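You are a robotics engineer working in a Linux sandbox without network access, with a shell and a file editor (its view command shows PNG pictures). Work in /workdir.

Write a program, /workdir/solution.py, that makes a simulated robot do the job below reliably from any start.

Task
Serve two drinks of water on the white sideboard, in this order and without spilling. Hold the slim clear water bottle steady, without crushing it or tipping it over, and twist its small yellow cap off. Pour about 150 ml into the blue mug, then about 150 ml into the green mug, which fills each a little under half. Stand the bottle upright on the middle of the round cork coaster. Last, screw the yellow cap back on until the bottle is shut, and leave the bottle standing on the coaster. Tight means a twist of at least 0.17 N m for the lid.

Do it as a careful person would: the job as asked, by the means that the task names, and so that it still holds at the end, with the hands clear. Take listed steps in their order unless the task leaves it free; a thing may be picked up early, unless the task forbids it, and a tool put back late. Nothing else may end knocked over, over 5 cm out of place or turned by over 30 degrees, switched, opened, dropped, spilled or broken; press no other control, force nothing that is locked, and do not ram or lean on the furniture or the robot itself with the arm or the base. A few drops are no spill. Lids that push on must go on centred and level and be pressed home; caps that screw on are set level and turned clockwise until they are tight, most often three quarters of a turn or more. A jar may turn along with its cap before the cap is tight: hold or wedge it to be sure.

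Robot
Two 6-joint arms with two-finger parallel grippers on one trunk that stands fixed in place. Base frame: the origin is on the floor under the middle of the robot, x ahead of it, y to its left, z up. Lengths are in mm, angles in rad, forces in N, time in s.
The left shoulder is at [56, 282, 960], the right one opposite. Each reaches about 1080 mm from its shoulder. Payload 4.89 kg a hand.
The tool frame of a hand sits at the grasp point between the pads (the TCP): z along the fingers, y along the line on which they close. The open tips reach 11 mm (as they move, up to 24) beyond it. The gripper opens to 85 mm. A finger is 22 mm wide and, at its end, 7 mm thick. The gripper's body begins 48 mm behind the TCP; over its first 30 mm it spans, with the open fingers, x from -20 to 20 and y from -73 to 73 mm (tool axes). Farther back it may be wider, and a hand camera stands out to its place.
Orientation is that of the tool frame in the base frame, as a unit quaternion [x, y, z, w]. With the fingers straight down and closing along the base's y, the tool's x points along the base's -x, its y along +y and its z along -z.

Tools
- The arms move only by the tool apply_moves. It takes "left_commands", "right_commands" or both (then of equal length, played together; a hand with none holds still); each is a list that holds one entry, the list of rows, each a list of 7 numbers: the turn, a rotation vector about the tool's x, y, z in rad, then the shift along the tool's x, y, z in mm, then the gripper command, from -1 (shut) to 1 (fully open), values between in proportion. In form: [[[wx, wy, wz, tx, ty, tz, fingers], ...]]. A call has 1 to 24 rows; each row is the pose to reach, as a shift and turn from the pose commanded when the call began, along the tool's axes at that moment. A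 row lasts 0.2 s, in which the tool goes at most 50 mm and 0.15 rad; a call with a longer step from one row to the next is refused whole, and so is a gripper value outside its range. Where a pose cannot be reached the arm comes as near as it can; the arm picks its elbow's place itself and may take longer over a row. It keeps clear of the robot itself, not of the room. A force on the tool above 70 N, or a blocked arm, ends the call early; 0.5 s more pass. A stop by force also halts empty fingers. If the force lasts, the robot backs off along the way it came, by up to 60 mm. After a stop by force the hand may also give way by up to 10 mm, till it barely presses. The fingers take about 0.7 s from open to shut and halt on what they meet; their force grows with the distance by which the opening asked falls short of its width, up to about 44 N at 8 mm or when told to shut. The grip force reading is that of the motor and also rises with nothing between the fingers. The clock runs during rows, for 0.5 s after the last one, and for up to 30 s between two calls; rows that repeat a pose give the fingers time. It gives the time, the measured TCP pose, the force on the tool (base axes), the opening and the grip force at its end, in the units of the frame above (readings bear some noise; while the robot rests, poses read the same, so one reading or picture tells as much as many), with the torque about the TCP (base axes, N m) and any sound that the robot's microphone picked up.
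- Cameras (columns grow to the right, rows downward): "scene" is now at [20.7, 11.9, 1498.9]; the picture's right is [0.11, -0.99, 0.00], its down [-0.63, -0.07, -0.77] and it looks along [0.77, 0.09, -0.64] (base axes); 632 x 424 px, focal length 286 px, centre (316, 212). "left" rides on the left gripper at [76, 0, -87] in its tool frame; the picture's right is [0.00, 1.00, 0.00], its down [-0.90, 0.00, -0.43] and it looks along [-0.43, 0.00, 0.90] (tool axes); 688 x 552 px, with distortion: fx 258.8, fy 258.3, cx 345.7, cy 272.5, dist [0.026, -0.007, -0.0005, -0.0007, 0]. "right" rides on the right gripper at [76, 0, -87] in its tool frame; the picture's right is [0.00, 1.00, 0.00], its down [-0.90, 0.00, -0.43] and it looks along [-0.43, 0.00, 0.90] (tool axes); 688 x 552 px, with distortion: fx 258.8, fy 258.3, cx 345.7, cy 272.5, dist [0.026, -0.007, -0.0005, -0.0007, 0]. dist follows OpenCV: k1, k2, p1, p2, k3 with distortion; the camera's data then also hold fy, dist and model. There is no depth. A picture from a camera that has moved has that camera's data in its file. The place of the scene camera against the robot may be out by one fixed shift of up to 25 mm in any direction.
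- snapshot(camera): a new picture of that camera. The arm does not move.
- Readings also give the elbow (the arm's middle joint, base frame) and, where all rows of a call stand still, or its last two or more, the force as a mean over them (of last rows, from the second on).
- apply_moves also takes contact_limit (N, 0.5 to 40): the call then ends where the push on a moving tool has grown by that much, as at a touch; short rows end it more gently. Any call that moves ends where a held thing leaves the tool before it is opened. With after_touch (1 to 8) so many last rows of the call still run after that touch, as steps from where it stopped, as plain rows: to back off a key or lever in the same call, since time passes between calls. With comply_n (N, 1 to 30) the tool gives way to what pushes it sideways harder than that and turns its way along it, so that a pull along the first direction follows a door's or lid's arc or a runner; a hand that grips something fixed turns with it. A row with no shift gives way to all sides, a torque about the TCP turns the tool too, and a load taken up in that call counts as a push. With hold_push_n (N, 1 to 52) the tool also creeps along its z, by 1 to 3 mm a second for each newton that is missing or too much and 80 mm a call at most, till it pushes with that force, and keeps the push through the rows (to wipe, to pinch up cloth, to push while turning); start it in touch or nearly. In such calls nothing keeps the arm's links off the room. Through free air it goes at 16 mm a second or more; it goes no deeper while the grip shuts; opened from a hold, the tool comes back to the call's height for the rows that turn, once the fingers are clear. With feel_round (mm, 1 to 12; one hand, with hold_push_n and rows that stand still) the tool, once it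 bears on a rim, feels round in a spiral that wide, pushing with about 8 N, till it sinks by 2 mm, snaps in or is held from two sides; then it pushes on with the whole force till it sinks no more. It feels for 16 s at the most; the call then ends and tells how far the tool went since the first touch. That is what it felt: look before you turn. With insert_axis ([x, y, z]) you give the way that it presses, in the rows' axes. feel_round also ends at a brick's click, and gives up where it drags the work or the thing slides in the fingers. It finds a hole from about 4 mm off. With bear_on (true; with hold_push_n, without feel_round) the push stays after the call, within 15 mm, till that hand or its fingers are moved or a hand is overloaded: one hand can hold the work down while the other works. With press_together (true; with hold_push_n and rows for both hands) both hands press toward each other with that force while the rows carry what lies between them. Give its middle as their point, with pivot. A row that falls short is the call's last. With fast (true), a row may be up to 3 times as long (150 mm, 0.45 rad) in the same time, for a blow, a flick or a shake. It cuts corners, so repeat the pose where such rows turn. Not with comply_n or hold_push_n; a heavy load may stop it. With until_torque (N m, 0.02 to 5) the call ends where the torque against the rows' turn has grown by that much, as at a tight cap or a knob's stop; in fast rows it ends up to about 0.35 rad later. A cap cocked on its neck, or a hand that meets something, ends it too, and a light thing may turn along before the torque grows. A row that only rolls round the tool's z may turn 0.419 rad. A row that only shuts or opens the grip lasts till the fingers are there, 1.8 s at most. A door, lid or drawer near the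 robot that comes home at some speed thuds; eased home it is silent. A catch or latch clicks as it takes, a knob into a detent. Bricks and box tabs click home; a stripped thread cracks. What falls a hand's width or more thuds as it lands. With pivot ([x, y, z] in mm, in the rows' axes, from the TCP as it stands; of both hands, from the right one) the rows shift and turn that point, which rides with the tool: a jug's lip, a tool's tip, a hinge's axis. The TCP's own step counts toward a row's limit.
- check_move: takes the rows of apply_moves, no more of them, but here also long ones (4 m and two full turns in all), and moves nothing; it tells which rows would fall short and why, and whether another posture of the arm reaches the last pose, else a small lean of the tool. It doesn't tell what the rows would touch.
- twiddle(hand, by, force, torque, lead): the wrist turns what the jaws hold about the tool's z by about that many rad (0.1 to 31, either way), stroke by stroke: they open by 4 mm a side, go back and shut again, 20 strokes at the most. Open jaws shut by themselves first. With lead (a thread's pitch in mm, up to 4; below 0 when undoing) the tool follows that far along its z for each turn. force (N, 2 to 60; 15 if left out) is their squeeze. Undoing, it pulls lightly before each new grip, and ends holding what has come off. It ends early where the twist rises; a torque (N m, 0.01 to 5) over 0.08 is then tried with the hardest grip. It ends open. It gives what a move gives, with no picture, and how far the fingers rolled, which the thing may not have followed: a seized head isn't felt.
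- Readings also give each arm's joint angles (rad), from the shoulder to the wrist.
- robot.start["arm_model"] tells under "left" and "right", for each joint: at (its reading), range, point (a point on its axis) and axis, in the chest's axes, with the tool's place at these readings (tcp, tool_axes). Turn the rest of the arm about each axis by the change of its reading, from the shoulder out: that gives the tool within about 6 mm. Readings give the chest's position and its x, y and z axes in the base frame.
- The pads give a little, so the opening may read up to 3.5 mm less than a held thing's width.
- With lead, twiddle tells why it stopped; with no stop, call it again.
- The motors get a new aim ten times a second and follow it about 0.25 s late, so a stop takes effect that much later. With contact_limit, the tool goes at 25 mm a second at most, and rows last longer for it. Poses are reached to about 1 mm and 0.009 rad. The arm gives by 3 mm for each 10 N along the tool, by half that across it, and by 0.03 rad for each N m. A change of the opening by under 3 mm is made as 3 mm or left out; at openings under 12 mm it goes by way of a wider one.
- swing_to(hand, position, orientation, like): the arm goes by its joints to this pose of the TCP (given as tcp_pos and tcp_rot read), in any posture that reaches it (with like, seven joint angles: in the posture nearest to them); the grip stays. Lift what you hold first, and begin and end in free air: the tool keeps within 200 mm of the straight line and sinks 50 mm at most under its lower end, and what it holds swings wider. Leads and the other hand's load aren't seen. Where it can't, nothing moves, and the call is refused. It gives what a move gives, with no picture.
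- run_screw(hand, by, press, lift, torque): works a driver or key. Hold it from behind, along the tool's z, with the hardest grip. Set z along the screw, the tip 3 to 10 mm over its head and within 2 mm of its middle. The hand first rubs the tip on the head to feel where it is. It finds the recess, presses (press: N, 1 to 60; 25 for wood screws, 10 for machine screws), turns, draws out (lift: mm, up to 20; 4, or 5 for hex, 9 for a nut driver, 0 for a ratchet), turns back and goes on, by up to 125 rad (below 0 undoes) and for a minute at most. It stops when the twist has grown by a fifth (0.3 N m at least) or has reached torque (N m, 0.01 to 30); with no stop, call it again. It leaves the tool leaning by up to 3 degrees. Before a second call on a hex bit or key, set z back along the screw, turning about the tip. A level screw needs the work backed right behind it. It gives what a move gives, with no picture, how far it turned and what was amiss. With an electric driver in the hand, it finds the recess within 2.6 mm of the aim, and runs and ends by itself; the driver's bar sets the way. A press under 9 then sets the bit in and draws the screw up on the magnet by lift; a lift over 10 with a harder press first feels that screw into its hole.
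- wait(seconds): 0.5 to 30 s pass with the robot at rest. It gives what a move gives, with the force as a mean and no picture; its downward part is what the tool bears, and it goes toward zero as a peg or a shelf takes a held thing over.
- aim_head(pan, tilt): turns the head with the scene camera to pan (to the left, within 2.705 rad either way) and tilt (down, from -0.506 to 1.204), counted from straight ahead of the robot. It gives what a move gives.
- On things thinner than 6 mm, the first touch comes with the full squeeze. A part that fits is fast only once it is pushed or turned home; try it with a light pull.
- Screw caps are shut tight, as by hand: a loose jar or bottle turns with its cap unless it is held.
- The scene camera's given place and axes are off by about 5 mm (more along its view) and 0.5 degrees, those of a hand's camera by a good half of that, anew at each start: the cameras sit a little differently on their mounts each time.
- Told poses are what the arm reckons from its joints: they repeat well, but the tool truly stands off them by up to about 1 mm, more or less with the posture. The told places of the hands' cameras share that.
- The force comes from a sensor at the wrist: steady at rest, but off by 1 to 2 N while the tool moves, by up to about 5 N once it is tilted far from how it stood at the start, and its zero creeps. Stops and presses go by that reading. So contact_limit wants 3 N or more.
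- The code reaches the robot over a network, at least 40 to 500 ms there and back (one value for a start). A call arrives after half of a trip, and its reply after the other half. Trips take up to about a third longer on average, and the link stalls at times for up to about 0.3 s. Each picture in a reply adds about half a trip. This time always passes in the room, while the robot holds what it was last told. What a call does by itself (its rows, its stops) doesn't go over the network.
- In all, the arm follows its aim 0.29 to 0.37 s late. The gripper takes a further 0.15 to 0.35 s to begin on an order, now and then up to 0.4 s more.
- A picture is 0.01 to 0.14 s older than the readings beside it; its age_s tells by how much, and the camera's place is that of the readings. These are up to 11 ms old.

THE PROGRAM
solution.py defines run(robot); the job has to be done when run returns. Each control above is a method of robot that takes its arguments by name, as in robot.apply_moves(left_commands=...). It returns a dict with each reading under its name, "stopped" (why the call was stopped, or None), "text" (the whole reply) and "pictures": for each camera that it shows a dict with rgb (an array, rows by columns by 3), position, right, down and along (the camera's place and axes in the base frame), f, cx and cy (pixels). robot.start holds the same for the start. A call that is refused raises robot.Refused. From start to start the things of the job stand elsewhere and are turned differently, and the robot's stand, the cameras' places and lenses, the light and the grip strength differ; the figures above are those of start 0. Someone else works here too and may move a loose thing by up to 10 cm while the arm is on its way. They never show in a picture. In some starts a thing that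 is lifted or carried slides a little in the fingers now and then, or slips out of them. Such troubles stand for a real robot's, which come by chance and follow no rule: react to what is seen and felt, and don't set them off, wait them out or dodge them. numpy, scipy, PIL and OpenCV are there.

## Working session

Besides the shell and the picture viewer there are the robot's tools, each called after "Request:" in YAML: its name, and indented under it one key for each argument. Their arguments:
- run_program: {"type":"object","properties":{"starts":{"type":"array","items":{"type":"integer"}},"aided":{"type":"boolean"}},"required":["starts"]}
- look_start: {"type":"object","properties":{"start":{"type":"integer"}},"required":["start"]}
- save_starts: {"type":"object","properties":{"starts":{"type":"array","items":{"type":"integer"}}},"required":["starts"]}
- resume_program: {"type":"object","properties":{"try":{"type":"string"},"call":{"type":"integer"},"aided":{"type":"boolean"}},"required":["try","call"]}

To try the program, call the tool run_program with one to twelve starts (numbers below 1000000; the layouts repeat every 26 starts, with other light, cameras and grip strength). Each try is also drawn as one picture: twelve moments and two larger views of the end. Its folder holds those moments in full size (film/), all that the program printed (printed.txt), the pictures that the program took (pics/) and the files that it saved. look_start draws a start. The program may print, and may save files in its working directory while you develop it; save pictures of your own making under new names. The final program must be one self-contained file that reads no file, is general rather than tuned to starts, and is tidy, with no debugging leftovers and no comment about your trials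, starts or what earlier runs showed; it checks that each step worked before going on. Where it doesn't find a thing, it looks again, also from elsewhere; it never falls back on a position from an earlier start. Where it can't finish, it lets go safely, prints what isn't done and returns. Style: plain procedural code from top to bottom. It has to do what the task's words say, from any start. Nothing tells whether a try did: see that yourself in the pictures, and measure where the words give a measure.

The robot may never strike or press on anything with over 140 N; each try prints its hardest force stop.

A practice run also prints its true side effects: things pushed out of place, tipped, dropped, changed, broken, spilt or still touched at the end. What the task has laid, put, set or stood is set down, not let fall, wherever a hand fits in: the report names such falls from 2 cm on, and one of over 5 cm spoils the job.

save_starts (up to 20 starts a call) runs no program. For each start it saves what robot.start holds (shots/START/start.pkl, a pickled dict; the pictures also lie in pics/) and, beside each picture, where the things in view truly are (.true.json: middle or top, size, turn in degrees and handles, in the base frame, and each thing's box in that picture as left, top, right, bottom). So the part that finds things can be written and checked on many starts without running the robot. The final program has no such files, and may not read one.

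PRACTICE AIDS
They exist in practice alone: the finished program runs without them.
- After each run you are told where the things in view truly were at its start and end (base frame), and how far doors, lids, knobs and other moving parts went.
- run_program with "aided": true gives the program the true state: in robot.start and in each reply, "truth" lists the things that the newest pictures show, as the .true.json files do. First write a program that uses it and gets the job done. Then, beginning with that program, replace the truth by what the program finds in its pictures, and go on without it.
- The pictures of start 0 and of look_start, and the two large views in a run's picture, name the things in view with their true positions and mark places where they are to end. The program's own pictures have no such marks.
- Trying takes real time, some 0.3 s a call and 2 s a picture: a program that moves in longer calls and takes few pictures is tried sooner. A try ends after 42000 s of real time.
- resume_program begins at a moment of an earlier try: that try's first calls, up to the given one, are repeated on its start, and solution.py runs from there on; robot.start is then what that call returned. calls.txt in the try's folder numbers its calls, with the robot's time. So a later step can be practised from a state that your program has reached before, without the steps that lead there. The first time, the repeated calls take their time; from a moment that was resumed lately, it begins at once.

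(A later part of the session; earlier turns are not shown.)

View /tmp/m0.png

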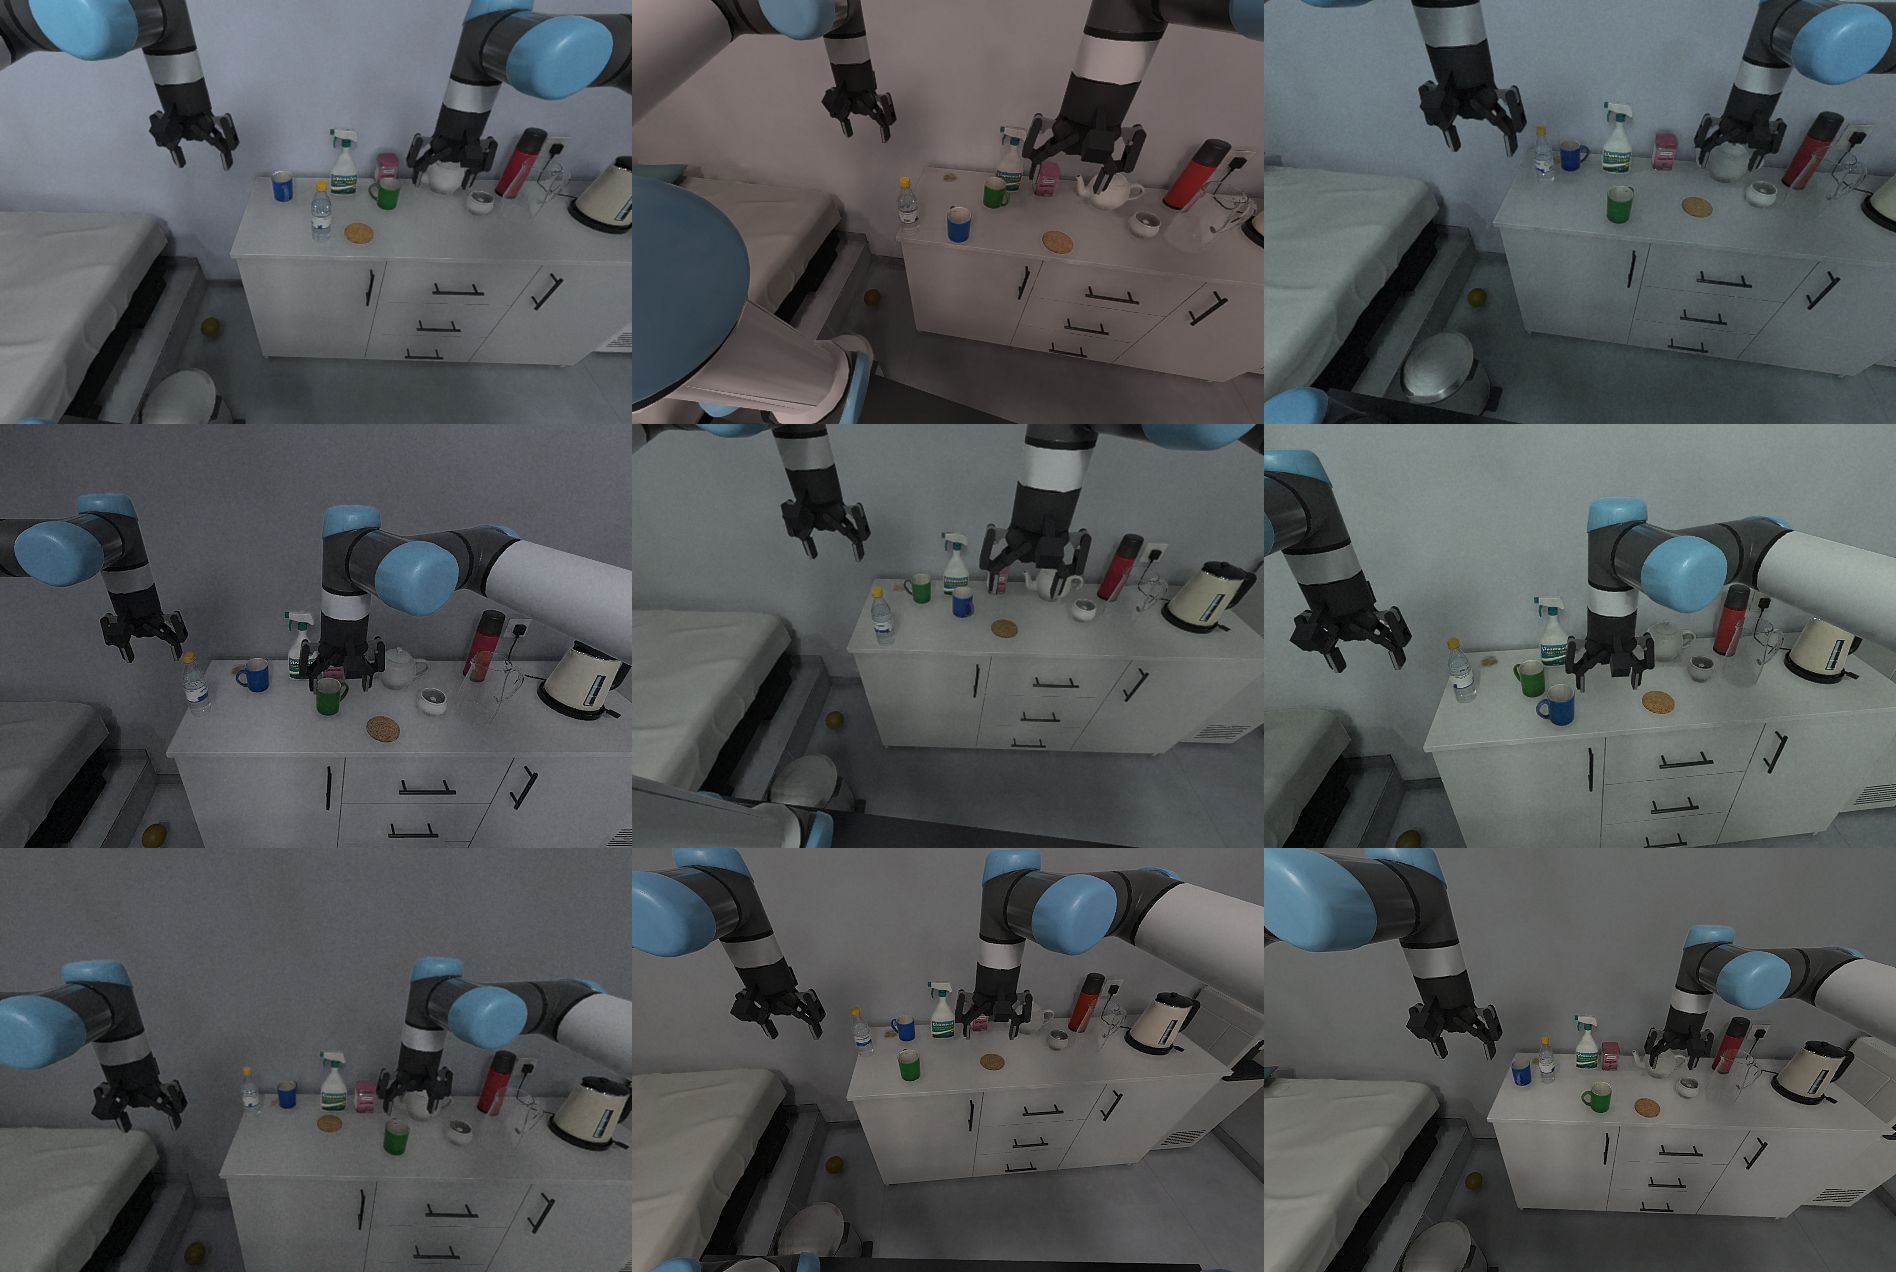

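View /tmp/m1.png

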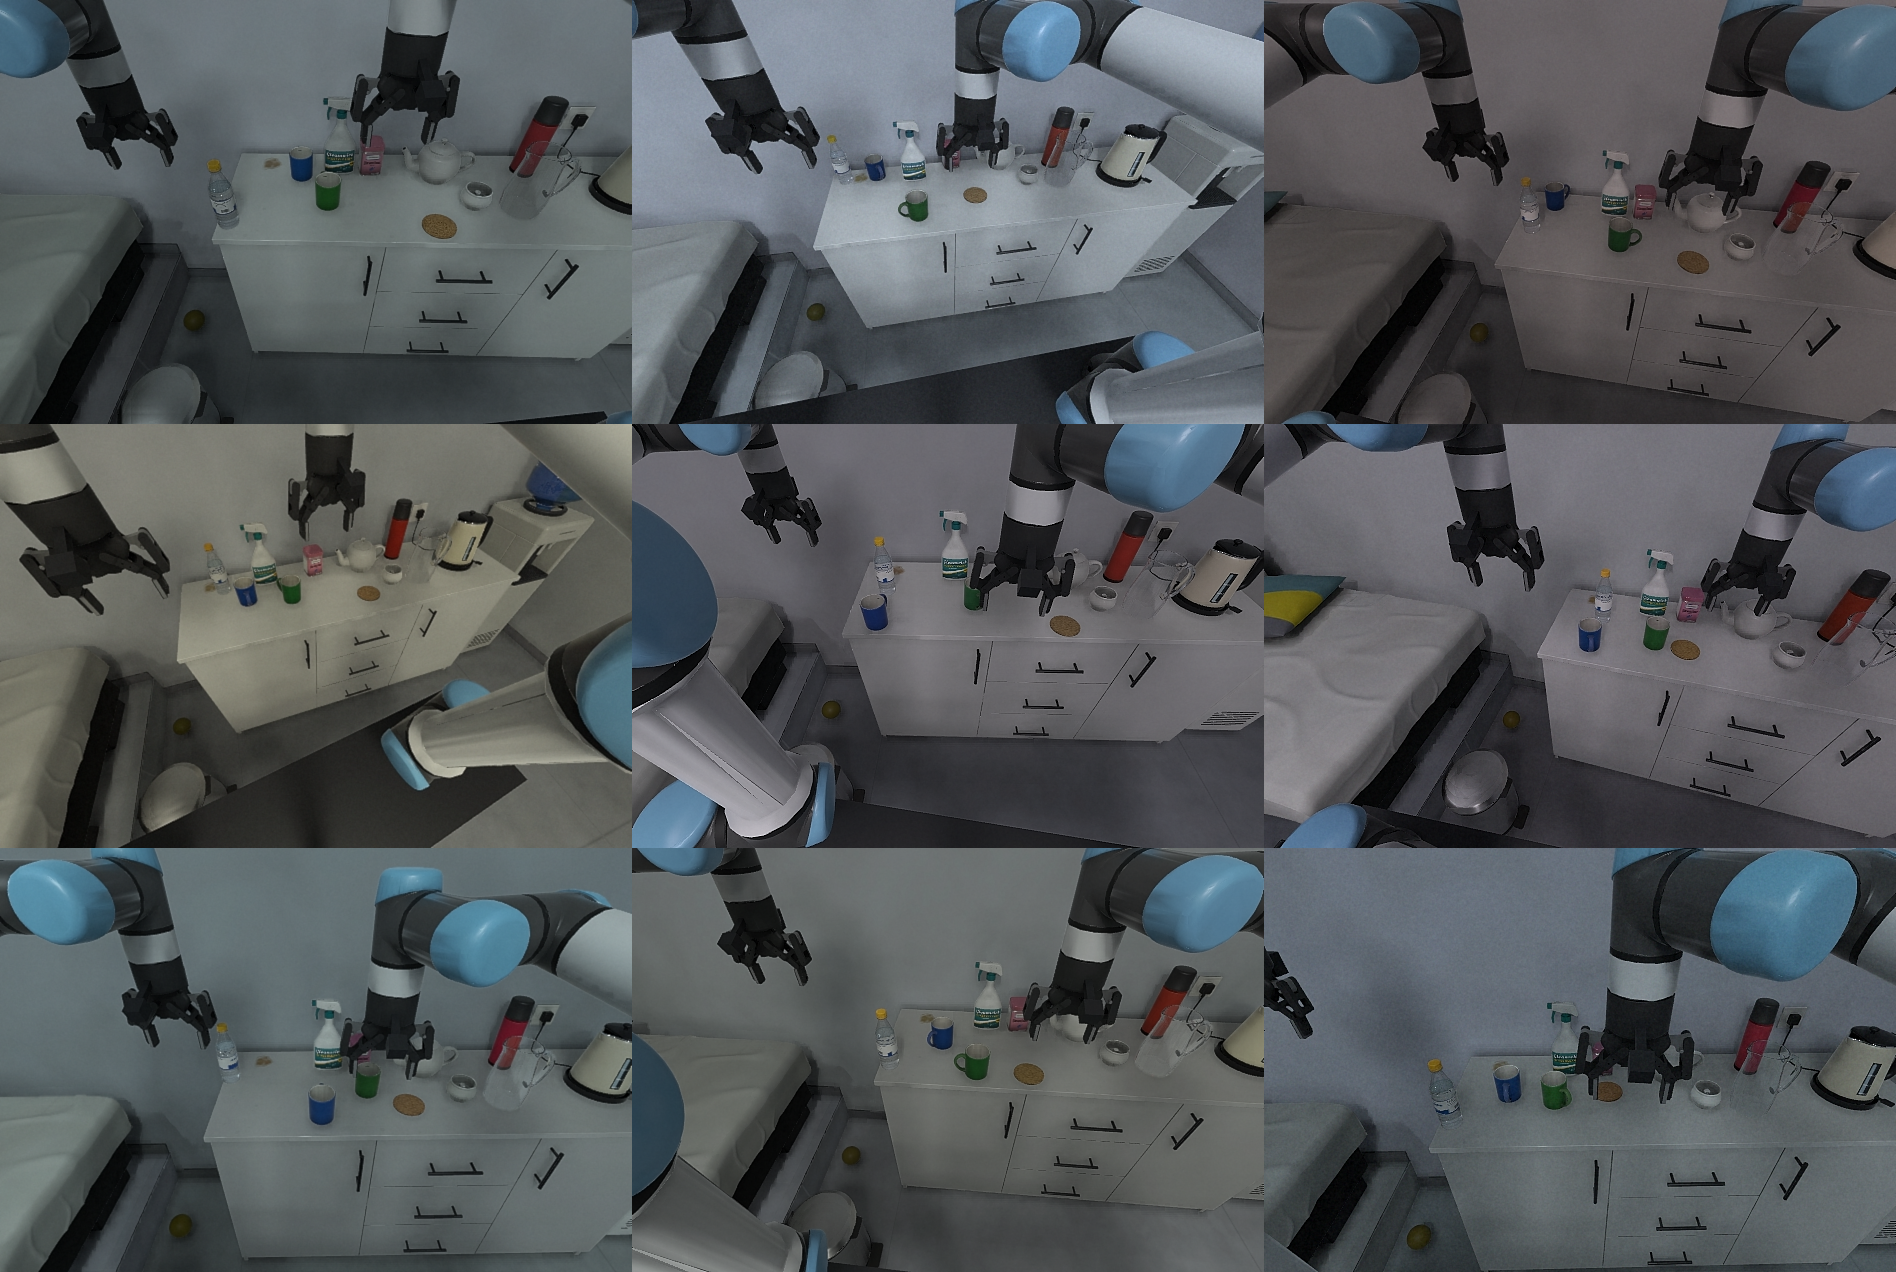

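View /tmp/m2.png

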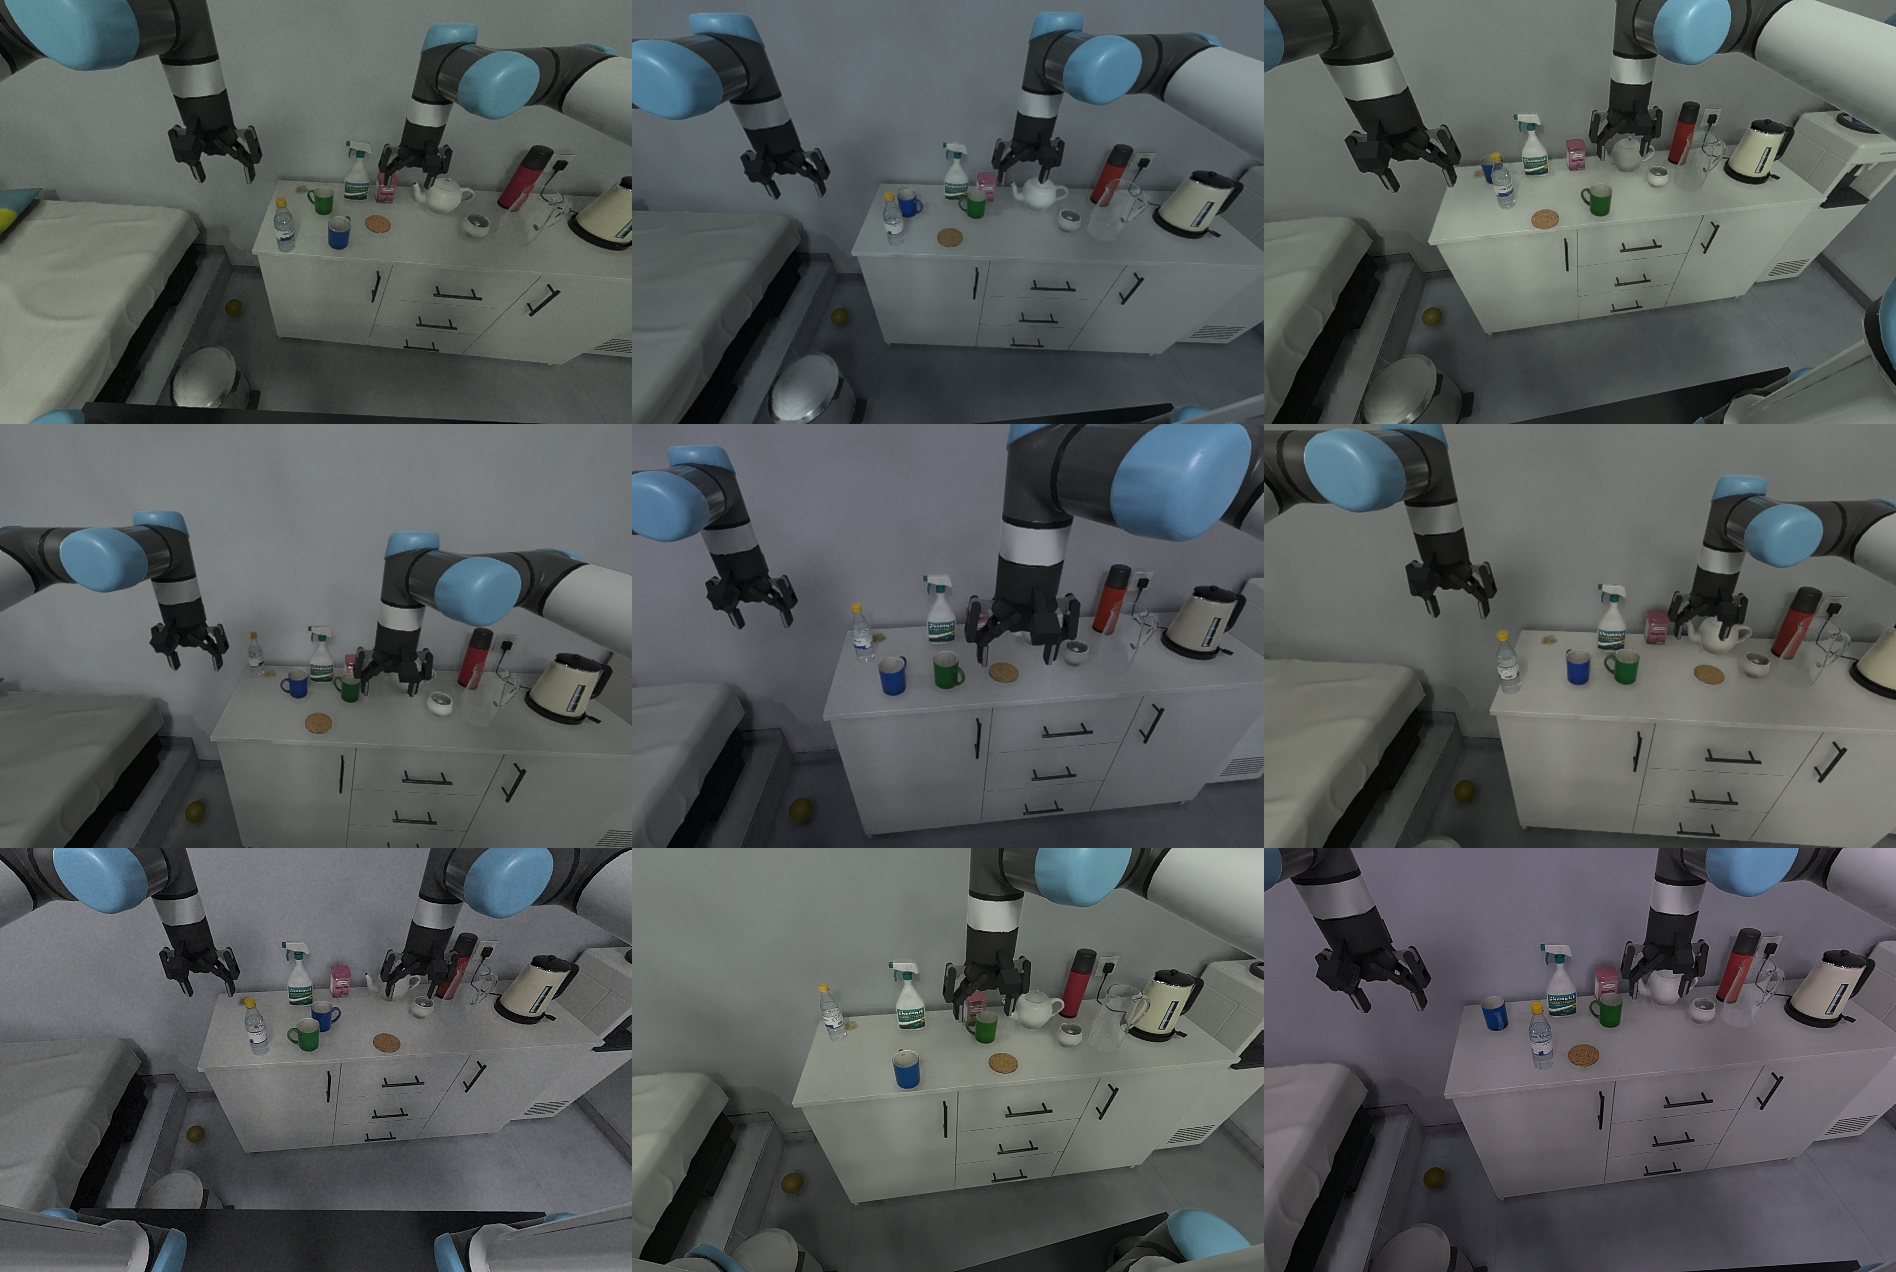

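```bash
mkdir -p /workdir/dev; cd /workdir; python3 - <<'E'
import json,numpy as np
L=np.array([60,420]);R=np.array([60,-420])
for s in range(26):
    t=json.load(open(f'/workdir/shots/{s}/pics/000_scene.true.json'))['things']
    print(s,' | '.join(f"{x['name'][:5]} L{np.linalg.norm(x['centre'][:2]-L):.0f} R{np.linalg.norm(x['centre'][:2]-R):.0f}" for x in t[:4]))
E
cat > dev/base.py <<'E'
import time, pickle
import numpy as np
import cv2
from scipy.spatial.transform import Rotation as Rot, Slerp

UP = np.array([0., 0., 1.])
S = {}

def heading(a):
    return np.array([np.cos(a), np.sin(a), 0.])

def turn(axis, a):
    return Rot.from_rotvec(np.asarray(axis, float) * a).as_matrix()

def side_R(yaw, pitch=0.):
    z = heading(yaw) * np.cos(pitch) - UP * np.sin(pitch)
    x = heading(yaw) * np.sin(pitch) + UP * np.cos(pitch)
    return np.column_stack([x, np.cross(z, x), z])

def down_R(yaw, lean=0.):
    z = heading(yaw) * np.sin(lean) - UP * np.cos(lean)
    x = -heading(yaw) * np.cos(lean) - UP * np.sin(lean)
    return np.column_stack([x, np.cross(z, x), z])

def ik(hand, p, R, flip):
    s = 1. if hand == 'left' else -1.
    B = np.array([60., 420. * s, 960.])
    w = p - 242. * R[:, 2] - B
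    r = np.hypot(w[0], w[1])
    psi = np.arctan2(w[1], w[0]) + s * np.arcsin(133.5 / r)
    e = heading(psi); n = np.cross(UP, e)
    z = R[:, 2]
    d = np.cross(z, n); d /= np.linalg.norm(d)
    if flip: d = -d
    phi = np.arctan2(-d[2], d @ e)
    c = w - 100. * d
    a, h = c @ e, c[2]
    D = (a * a + h * h - 425. ** 2 - 392. ** 2) / (2 * 425. * 392.)
    q3 = np.arccos(np.clip(D, -1, 1))
    q1 = np.arctan2(a, h) - np.arctan2(392 * np.sin(q3), 425 + 392 * np.cos(q3))
    q4 = q1 + q3 - phi
    q5 = np.arccos(-s * z @ n) * (-1 if flip else 1)
    q6 = -s * np.arctan2(np.cross(-d, R[:, 0]) @ z, -d @ R[:, 0])
    return [float(v) for v in (-s * psi, q1, 0, q3, q4, q5, q6)]

def note(r):
    S['r'] = r
    return r

def pose(hand):
    r = S['r']
    return np.array(r[hand + '_tcp_pos']), Rot.from_quat(r[hand + '_tcp_rot']).as_matrix()

def gcmd(mm):
    return float(np.clip(mm / 42.5 - 1, -1, 1))

def show(tag, hand):
    r = S['r']
    print(tag, 't', r['t'], 'p', r[hand + '_tcp_pos'], 'F', r[hand + '_wrist_force'], 'T', r[hand + '_torque'], 'gap', r[hand + '_finger_gap'], 'gf', r[hand + '_grip_force'], r['stopped'] or '', r.get('sound', ''))

def path(robot, hand, poses, grip=None, **kw):
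    if grip is not None: S[hand] = grip
    for i in range(0, len(poses), 24):
        p0, R0 = pose(hand)
        rows = [[*Rot.from_matrix(R0.T @ R).as_rotvec(), *(R0.T @ (p - p0)), gcmd(S.get(hand, 85))] for p, R in poses[i:i + 24]]
        r = note(robot.apply_moves(**{hand + '_commands': [[[float(v) for v in row] for row in rows]]}, **kw))
        if r['stopped']: break
    return r

def move(robot, hand, p, R=None, grip=None, step=35., astep=0.12, **kw):
    p0, R0 = pose(hand)
    p = np.array(p, float)
    if R is None: R = R0
    w = Rot.from_matrix(R0.T @ R).as_rotvec()
    n = int(max(np.linalg.norm(p - p0) / step, np.linalg.norm(w) / astep)) + 1
    return path(robot, hand, [(p0 + (p - p0) * k / n, R0 @ turn(w, k / n)) for k in range(1, n + 1)], grip, **kw)

def rows(robot, hand, rws, **kw):
    return note(robot.apply_moves(**{hand + '_commands': [[[float(v) for v in row] + [gcmd(S.get(hand, 85))] for row in rws]]}, **kw))

def grip(robot, hand, mm, n=2, **kw):
    S[hand] = mm
    return rows(robot, hand, [[0] * 6] * n, **kw)

def swing(robot, hand, p, R, flip):
    p = np.array(p, float)
    return note(robot.swing_to(hand=hand, position=p.tolist(), orientation=Rot.from_matrix(R).as_quat().tolist(), like=ik(hand, p, R, flip)))

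def snap(robot, cam, name):
    r = robot.snapshot(camera=cam)
    pickle.dump((dict(r['pictures'][cam]), {k: v for k, v in S['r'].items() if k != 'pictures'}, r.get('truth')), open(name + '.pkl', 'wb'))
    return r

def truth(r, name):
    t = r['truth']
    t = t['things'] if isinstance(t, dict) else t
    return [x for x in t if name in x['name']]
E
cat > dev/e1.py <<'E'
def run(robot):
    note(robot.start)
    print(robot.start['truth'])
    for h in ('left','right'):
        print(ik(h,*pose(h),False), robot.start[h+'_joint angles'])
    b = truth(robot.start,'bottle')[0]
    c = np.array(b['centre']); zt = b['foot_top_z'][0]
    t0=time.time()
    r = move(robot,'right',[560,-200,1200],down_R(0.3,0.5))
    print(time.time()-t0, r['text'], list(r.keys()), list(r['pictures'].keys()))
    r = snap(robot,'right','a1'); print(r['text'], list(r.keys()))
    r = swing(robot,'left',[560,300,1200],side_R(-0.4,0.3),True)
    print(r['text'], ik('left',*pose('left'),True))
    snap(robot,'left','a2'); snap(robot,'scene','a3')
    yaw=-0.5
    g = np.array([c[0],c[1],zt+115])
    move(robot,'left',g-150*heading(yaw)+UP*60,side_R(yaw))
    snap(robot,'left','a4')
    move(robot,'left',g-70*heading(yaw),side_R(yaw))
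    snap(robot,'left','a5'); snap(robot,'scene','a6')
    move(robot,'right',[600,-100,1050],down_R(1.5,1.2))
    snap(robot,'right','a7')
    move(robot,'right',[640,60,1200],down_R(1.0,0.4))
    snap(robot,'right','a8')
    for i in range(6):
        note(robot.wait(seconds=0.5 if i<3 else 5)); show('w','left')
    print(S['r']['text'])
    print(robot.check_move(left_commands=[[[0,0,0,0,0,600,1]]]))
E
cat dev/base.py dev/e1.py > solution.py
```

```text
0 still L749 R825 | mug L872 R1073 | mug L1032 R908 | coast L839 R781
1 still L548 R940 | mug L623 R842 | mug L831 R908 | coast L845 R682
2 still L857 R1086 | mug L991 R1129 | mug L836 R816 | coast L1041 R793
3 still L755 R1015 | mug L894 R995 | mug L920 R769 | coast L937 R623
4 still L638 R956 | mug L890 R924 | mug L910 R1107 | coast L912 R797
5 still L794 R1056 | mug L784 R787 | mug L872 R954 | coast L1020 R714
6 still L934 R1093 | mug L1055 R1088 | mug L1034 R713 | coast L989 R885
7 still L809 R1124 | mug L954 R1132 | mug L739 R905 | coast L960 R796
8 still L840 R998 | mug L785 R1044 | mug L793 R751 | coast L928 R675
9 still L703 R921 | mug L1003 R987 | mug L905 R816 | coast L1022 R596
10 still L923 R1153 | mug L948 R1064 | mug L760 R759 | coast L987 R731
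11 still L745 R1049 | mug L925 R1138 | mug L831 R811 | coast L946 R691
12 still L966 R966 | mug L891 R813 | mug L969 R728 | coast L1145 R601
13 still L818 R1136 | mug L655 R1009 | mug L862 R889 | coast L998 R726
14 still L915 R995 | mug L742 R862 | mug L925 R822 | coast L968 R757
15 still L836 R1137 | mug L789 R817 | mug L974 R866 | coast L997 R757
16 still L698 R992 | mug L853 R979 | mug L784 R800 | coast L909 R726
17 still L625 R1064 | mug L752 R1035 | mug L782 R920 | coast L916 R906
18 still L635 R808 | mug L773 R719 | mug L877 R909 | coast L934 R734
19 still L729 R846 | mug L891 R943 | mug L1005 R828 | coast L835 R738
20 still L835 R946 | mug L1001 R1132 | mug L938 R729 | coast L801 R781
21 still L960 R1198 | mug L871 R978 | mug L964 R874 | coast L774 R787
22 still L878 R1097 | mug L778 R912 | mug L848 R813 | coast L992 R789
23 still L688 R968 | mug L827 R895 | mug L900 R821 | coast L1122 R778
24 still L652 R868 | mug L880 R836 | mug L743 R785 | coast L948 R667
25 still L934 R1096 | mug L780 R748 | mug L1079 R789 | coast L999 R632
```

Request:
run_program:
  starts: [0]
  aided: true

```text
start 0: the program ran to its end; ended at 40 s after 21 calls; force stops 0; side effects: none; picture: runs/003_start0/film.png
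truly, at the start (base frame, mm): still water bottle middle [723.0, 71.0, 928.0], turned 88.0 degrees; mug middle [912.0, 233.0, 869.0], turned -156.0 degrees; mug middle [925.0, -143.0, 869.0], turned 79.0 degrees; coaster middle [751.0, -55.0, 825.0], turned -15.0 degrees; lid middle [723.0, 71.0, 1032.0], turned 88.0 degrees
truly, at the end (base frame, mm): still water bottle middle [723.0, 71.0, 928.0], turned 88.0 degrees; mug middle [912.0, 233.0, 869.0], turned -156.0 degrees; mug middle [925.0, -143.0, 869.0], turned 79.0 degrees; coaster middle [751.0, -55.0, 825.0], turned -15.0 degrees; lid middle [723.0, 71.0, 1032.0], turned 88.0 degrees; spray bottle middle [982.0, 11.0, 957.0], turned -85.0 degrees; spray bottle trigger middle [979.0, 48.0, 1047.0], turned to -0.0 degrees (shut 0.0, open 20.0)
truly, parts that move: spray bottle trigger turns from 0 (shut) to 20 (open) degrees: -0 at the start, -0 to -0 on the way, -0 at the end
2.1, 104.0, 937.4] F [1.0, -1.3, -0.4] T [-0.06, -0.07, 0.1] gap 85.1 gf 0.0  
w t 39.2 p [662.1, 104.0, 937.4] F [1.1, -1.0, -0.3] T [-0.05, -0.06, 0.05] gap 85.1 gf 0.0  
t: 39.2
left_tcp_pos: [662.1, 104.0, 937.4]
left_tcp_rot: [0.683, -0.178, 0.687, 0.174]
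left_wrist_force: [1.1, -1.0, -0.3]
left_mean force: [0.91, -1.12, -0.34]
left_torque: [-0.05, -0.06, 0.05]
left_finger_gap: 85.1
left_grip_force: 0.0
left_joint angles: [0.162, 0.429, 0.0, 2.054, 0.916, -1.23, -0.007]
left_elbow: [232.9, 384.9, 1345.9]
right_tcp_pos: [638.6, 60.2, 1199.1]
right_tcp_rot: [-0.471, 0.86, 0.095, 0.174]
right_wrist_force: [0.2, -0.3, 0.3]
right_mean force: [0.39, -0.24, 0.27]
right_torque: [0.0, 0.04, 0.03]
right_finger_gap: 85.1
right_grip_force: 0.1
right_joint angles: [0.445, 0.398, 0.0, 1.079, 1.822, 1.363, -0.52]
right_elbow: [205.9, -342.9, 1352.0]
chest position: [0.1, -0.2, 960.2]
chest axes: [[1.0, 0.0, 0.0], [0.0, 1.0, 0.0], [0.0, 0.0, 1.0]]
head pan, tilt: [0.112, 0.689]
{'stopped': None, 'text': 'left hand would fall short: row 1 (row 1: joint 3 at its end (1 is at the shoulder); short by 213.0 mm and 0.0 rad; no clear posture reaches the last pose from here)', 'left hand would fall short': 'row 1 (row 1: joint 3 at its end (1 is at the shoulder); short by 213.0 mm and 0.0 rad; no clear posture reaches the last pose from here)', 'truth': [{'name': 'still water bottle', 'centre': [723.0, 71.0, 928.0], 'size': [64.0, 64.0, 213.0], 'yaw': 88.0, 'tilt': 0, 'foot_top_z': [822.0, 1035.0]}, {'name': 'mug', 'centre': [912.0, 233.0, 869.0], 'size': [116.0, 78.0, 95.0], 'yaw': -156.0, 'tilt': 0, 'foot_top_z': [822.0, 917.0], 'handles': [[863.0, 211.0, 877.0]]}, {'name': 'mug', 'centre': [925.0, -143.0, 869.0], 'size': [116.0, 78.0, 95.0], 'yaw': 79.0, 'tilt': 0, 'foot_top_z': [822.0, 917.0], 'handles': [[936.0, -90.0, 877.0]]}, {'name': 'coaster', 'centre': [751.0, -55.0, 825.0], 'size': [100.0, 100.0, 6.0], 'yaw': -15.0, 'tilt': 0, 'foot_top_z': [822.0, 828.0]}, {'name': 'lid', 'centre': [723.0, 71.0, 1032.0], 'size': [32.0, 32.0, 13.0],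 'yaw': 88.0, 'tilt': 0, 'foot_top_z': [1025.0, 1038.0]}, {'name': 'spray bottle', 'centre': [982.0, 11.0, 957.0], 'size': [111.0, 58.0, 270.0], 'yaw': -85.0, 'tilt': 0, 'foot_top_z': [822.0, 1092.0]}, {'name': 'spray bottle trigger', 'centre': [979.0, 48.0, 1047.0], 'handles': [[978.0, 55.0, 1042.0]], 'moves': 'turns', 'axis': [-1.0, -0.08, 0.0], 'pivot': [979.0, 44.0, 1070.0], 'now': -0.0, 'shut_open': [0.0, 20.0]}], 'pictures': {}}
```

```bash
cd /workdir/runs/003_start0; ls . pics; cat calls.txt | cut -c1-200; cat printed.txt | cut -c1-900 | head -70
```

```text
.:
a1.pkl
a2.pkl
a3.pkl
a4.pkl
a5.pkl
a6.pkl
a7.pkl
a8.pkl
calls.txt
film
film.png
pics
printed.txt
solution.py

pics:
000_left.json
000_left.png
000_right.json
000_right.png
000_scene.json
000_scene.png
002_right.json
002_right.png
005_left.json
005_left.png
006_scene.json
006_scene.png
008_left.json
008_left.png
010_left.json
010_left.png
011_scene.json
011_scene.png
013_right.json
013_right.png
016_right.json
016_right.png
1 1.8 s apply_moves
2 2.1 s snapshot
3 6.0 s swing_to
4 6.2 s snapshot
5 6.5 s snapshot
6 9.1 s apply_moves
7 9.4 s snapshot
8 11.0 s apply_moves
9 11.3 s snapshot
10 11.6 s snapshot
11 15.0 s apply_moves
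12 15.3 s snapshot
13 17.9 s apply_moves
14 18.1 s snapshot
15 19.5 s wait
16 20.7 s wait
17 21.9 s wait
18 27.7 s wait
19 33.5 s wait
20 39.2 s wait
21 39.4 s check_move
[{'name': 'still water bottle', 'centre': [723.0, 71.0, 928.0], 'size': [64.0, 64.0, 213.0], 'yaw': 88.0, 'tilt': 0, 'foot_top_z': [822.0, 1035.0]}, {'name': 'mug', 'centre': [912.0, 233.0, 869.0], 'size': [116.0, 78.0, 95.0], 'yaw': -156.0, 'tilt': 0, 'foot_top_z': [822.0, 917.0], 'handles': [[863.0, 211.0, 877.0]]}, {'name': 'mug', 'centre': [925.0, -143.0, 869.0], 'size': [116.0, 78.0, 95.0], 'yaw': 79.0, 'tilt': 0, 'foot_top_z': [822.0, 917.0], 'handles': [[936.0, -90.0, 877.0]]}, {'name': 'coaster', 'centre': [751.0, -55.0, 825.0], 'size': [100.0, 100.0, 6.0], 'yaw': -15.0, 'tilt': 0, 'foot_top_z': [822.0, 828.0]}, {'name': 'lid', 'centre': [723.0, 71.0, 1032.0], 'size': [32.0, 32.0, 13.0], 'yaw': 88.0, 'tilt': 0, 'foot_top_z': [1025.0, 1038.0]}]
[0.02856763999572104, -0.11676707852803137, 0.0, 1.4614223823922743, 1.3466545422735727, 1.5708514550095851, 0.02656758555514682] [0.026, -0.117, 0.0, 1.463, 1.346, 1.571, 0.024]
[0.21038988921883262, 0.0467321738259735, 0.0, 1.4078229792811525, 1.4545551531071261, 1.5707963267948966, 0.21038988921883262] [0.209, 0.045, 0.0, 1.408, 1.456, 1.571, 0.209]
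1.755180835723877 t: 1.8
left_tcp_pos: [488.9, 274.1, 1228.2]
left_tcp_rot: [0.001, 1.0, 0.0, 0.001]
left_wrist_force: [0.0, 0.0, -0.1]
left_torque: [0.0, -0.01, 0.0]
left_finger_gap: 85.1
left_grip_force: 0.1
left_joint angles: [0.026, -0.117, 0.0, 1.463, 1.346, 1.571, 0.024]
left_elbow: [10.0, 414.0, 1381.9]
right_tcp_pos: [559.7, -200.1, 1199.9]
right_tcp_rot: [-0.145, 0.958, 0.036, 0.244]
right_wrist_force: [0.2, -1.0, -1.1]
right_torque: [0.1, -0.07, 0.09]
right_finger_gap: 85.1
right_grip_force: 0.0
right_joint angles: [0.129, -0.166, 0.0, 1.772, 2.1, 1.491, -0.15]
right_elbow: [-10.1, -421.9, 1378.8]
right joints allow a turn about the tool's z of: [3.142, -2.793]
chest position: [-0.0, -0.2, 960.2]
chest axes: [[1.0, -0.0001, 0.0], [0.0001, 1.0, 0.0], [0.0, 0.0, 1.0]]
head pan, tilt: [0.112, 0.689] ['stopped', 'text', 't', 'left_tcp_pos', 'left_tcp_rot', 'left_wrist_force', 'left_torque', 'left_finger_gap', 'left_grip_force', 'left_joint angles', 'left_elbow', 'right_tcp_pos', 'right_tcp_rot', 'right_wrist_force', 'right_torque', 'right_finger_gap', 'right_grip_force', 'right_joint angles', 'right_elbow', "right joints allow a turn about the tool's z of", 'chest position', 'chest axes', 'head pan, tilt', 'truth', 'pictures'] []
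taken ['stopped', 'text', 'taken', 'truth', 'pictures']
t: 6.0
left_tcp_pos: [560.1, 299.5, 1199.6]
left_tcp_rot: [0.787, -0.161, 0.583, 0.12]
left_wrist_force: [1.8, -1.2, 0.0]
left_torque: [0.03, 0.03, 0.1]
left_finger_gap: 85.1
left_grip_force: 0.0
left_joint angles: [-0.38, -0.229, 0.0, 1.831, -0.375, -0.827, -0.281]
left_elbow: [-26.9, 378.1, 1374.0]
right_tcp_pos: [559.7, -199.8, 1200.1]
right_tcp_rot: [-0.145, 0.958, 0.036, 0.244]
right_wrist_force: [0.4, -1.1, -0.4]
right_torque: [0.1, 0.0, 0.11]
right_finger_gap: 85.1
right_grip_force: 0.1
right_joint angles: [0.131, -0.166, 0.0, 1.773, 2.1, 1.491, -0.15]
right_elbow: [-11.0, -421.9, 1378.9]
chest position: [0.1, -0.2, 960.2]
chest axes: [[1.0, 0.0, 0.0], [0.0, 1.0, 0.0], [0.0, 0.0, 1.0]]
head pan, tilt: [0.112, 0.689] [-0.378852907295317, -0.2284996496288637, 0.0, 1.829966234751236, -0.37508732902942343, -0.8294409041582399, -0.28114433593002275]
w t 19.5 p [662.1, 104.0, 937.4] F [0.9, -1.1, -0.3] T [-0.05, -0.05, 0.07] gap 85.1 gf 0.1  
w t 20.7 p [662.1, 104.0, 937.4] F [1.0, -1.2, -0.3] T [-0.05, -0.06, 0.08] gap 85.1 gf 0.1  
w t 21.9 p [662.1, 104.0, 937.4] F [0.8, -1.3, -0.2] T [-0.04, -0.04, 0.1] gap 85.1 gf 0.1  
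w t 27.7 p [662.1, 104.0, 937.4] F [1.0, -1.2, -0.3] T [-0.05, -0.06, 0.08] gap 85.1 gf 0.0  
w t 33.5 p [662.1, 104.0, 937.4] F [1.0, -1.3, -0.4] T [-0.06, -0.07, 0.1] gap 85.1 gf 0.0  
w t 39.2 p [662.1, 104.0, 937.4] F [1.1, -1.0, -0.3] T [-0.05, -0.06, 0.05] gap 85.1 gf 0.0  
t: 39.2
left_tcp_pos: [662.1, 104.0, 937.4]
left_tcp_rot: [0.683, -0.178, 0.687, 0.174]
left_wrist_force: [1.1, -1.0, -0.3]
left_mean force: [0.91, -1.12, -0.34]
left_torque: [-0.05, -0.06, 0.05]
left_finger_gap: 85.1
left_grip_force: 0.0
left_joint angles: [0.162, 0.429, 0.0, 2.054, 0.916, -1.23, -0.007]
left_elbow: [232.9, 384.9, 1345.9]
right_tcp_pos: [638.6, 60.2, 1199.1]
right_tcp_rot: [-0.471, 0.86, 0.095, 0.174]
right_wrist_force: [0.2, -0.3, 0.3]
right_mean force: [0.39, -0.24, 0.27]
right_torque: [0.0, 0.04, 0.03]
right_finger_gap: 85.1
right_grip_force: 0.1
right_joint angles: [0.445, 0.398, 0.0, 1.079, 1.822, 1.363, -0.52]
right_elbow: [205.9, -342.9, 1352.0]
```

View /workdir/runs/003_start0/film.png

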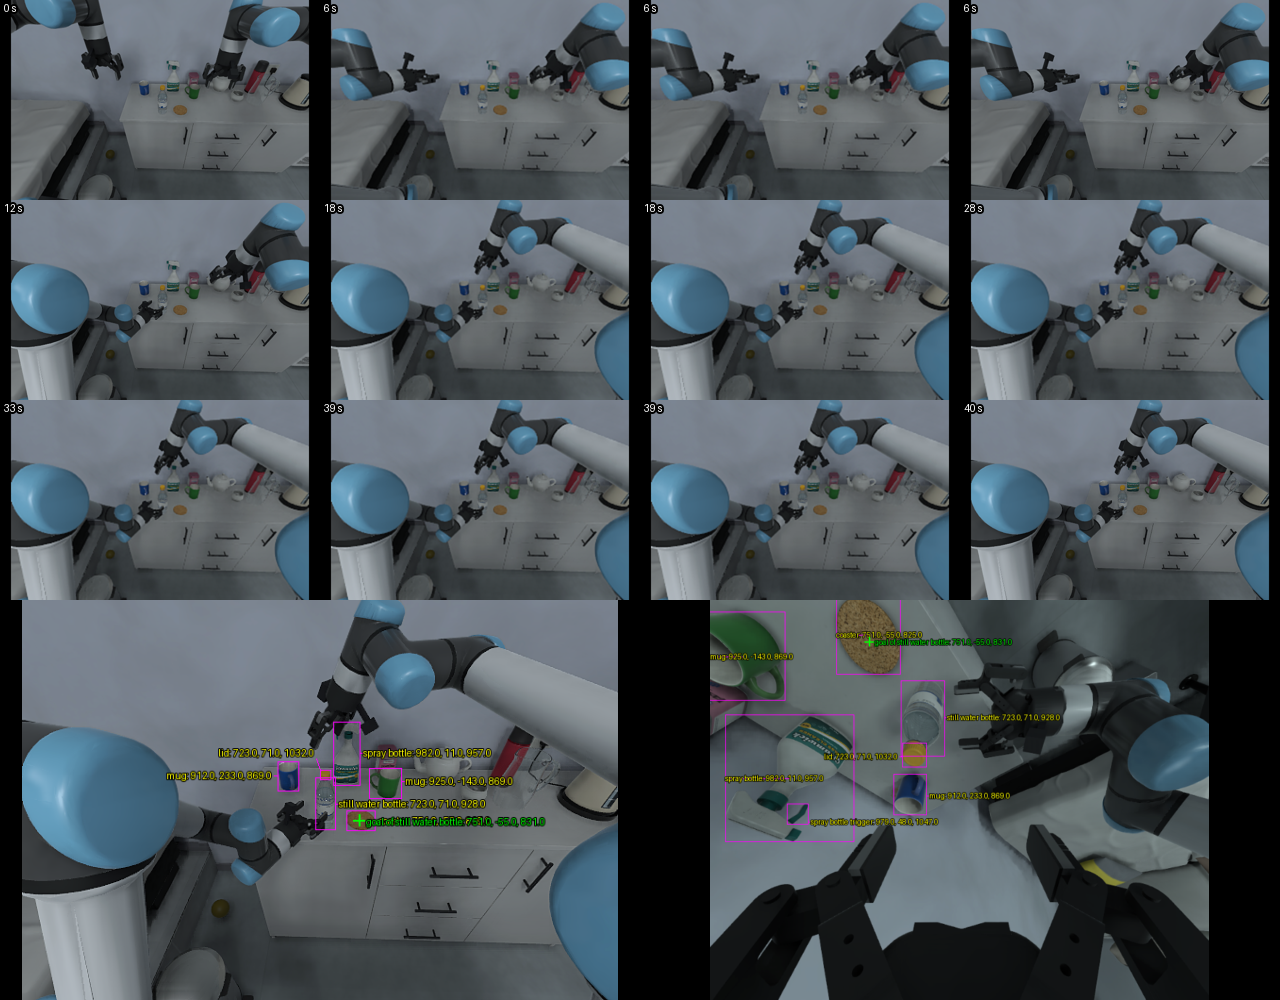

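```bash
cd /workdir; cat > dev/mont.py <<'E'
import sys, numpy as np
from PIL import Image, ImageDraw
# usage: mont.py out cols scale files...
out,cols,sc=sys.argv[1],int(sys.argv[2]),float(sys.argv[3]); fs=sys.argv[4:]
ims=[]
for f in fs:
    im=Image.open(f).convert('RGB')
    if 'left' in f or 'right' in f: im=im.rotate(180)
    a=np.array(im).astype(float); a=np.clip(a*min(2.2,235/np.percentile(a,99)),0,255); im=Image.fromarray(a.astype('uint8'))
    im=im.resize((int(im.width*sc),int(im.height*sc)),Image.LANCZOS); ImageDraw.Draw(im).text((3,3),'/'.join(f.split('/')[-3:]),fill=(255,255,0)); ims.append(im)
w=max(i.width for i in ims);h=max(i.height for i in ims)
M=Image.new('RGB',(w*cols,h*((len(ims)+cols-1)//cols)))
for k,i in enumerate(ims): M.paste(i,(w*(k%cols),h*(k//cols)))
M.save(out)
E
P=runs/003_start0/pics; python3 dev/mont.py /tmp/m.png 3 1 $P/002_right.png $P/005_left.png $P/008_left.png $P/010_left.png $P/013_right.png $P/016_right.png
```

```text
(no output)
```

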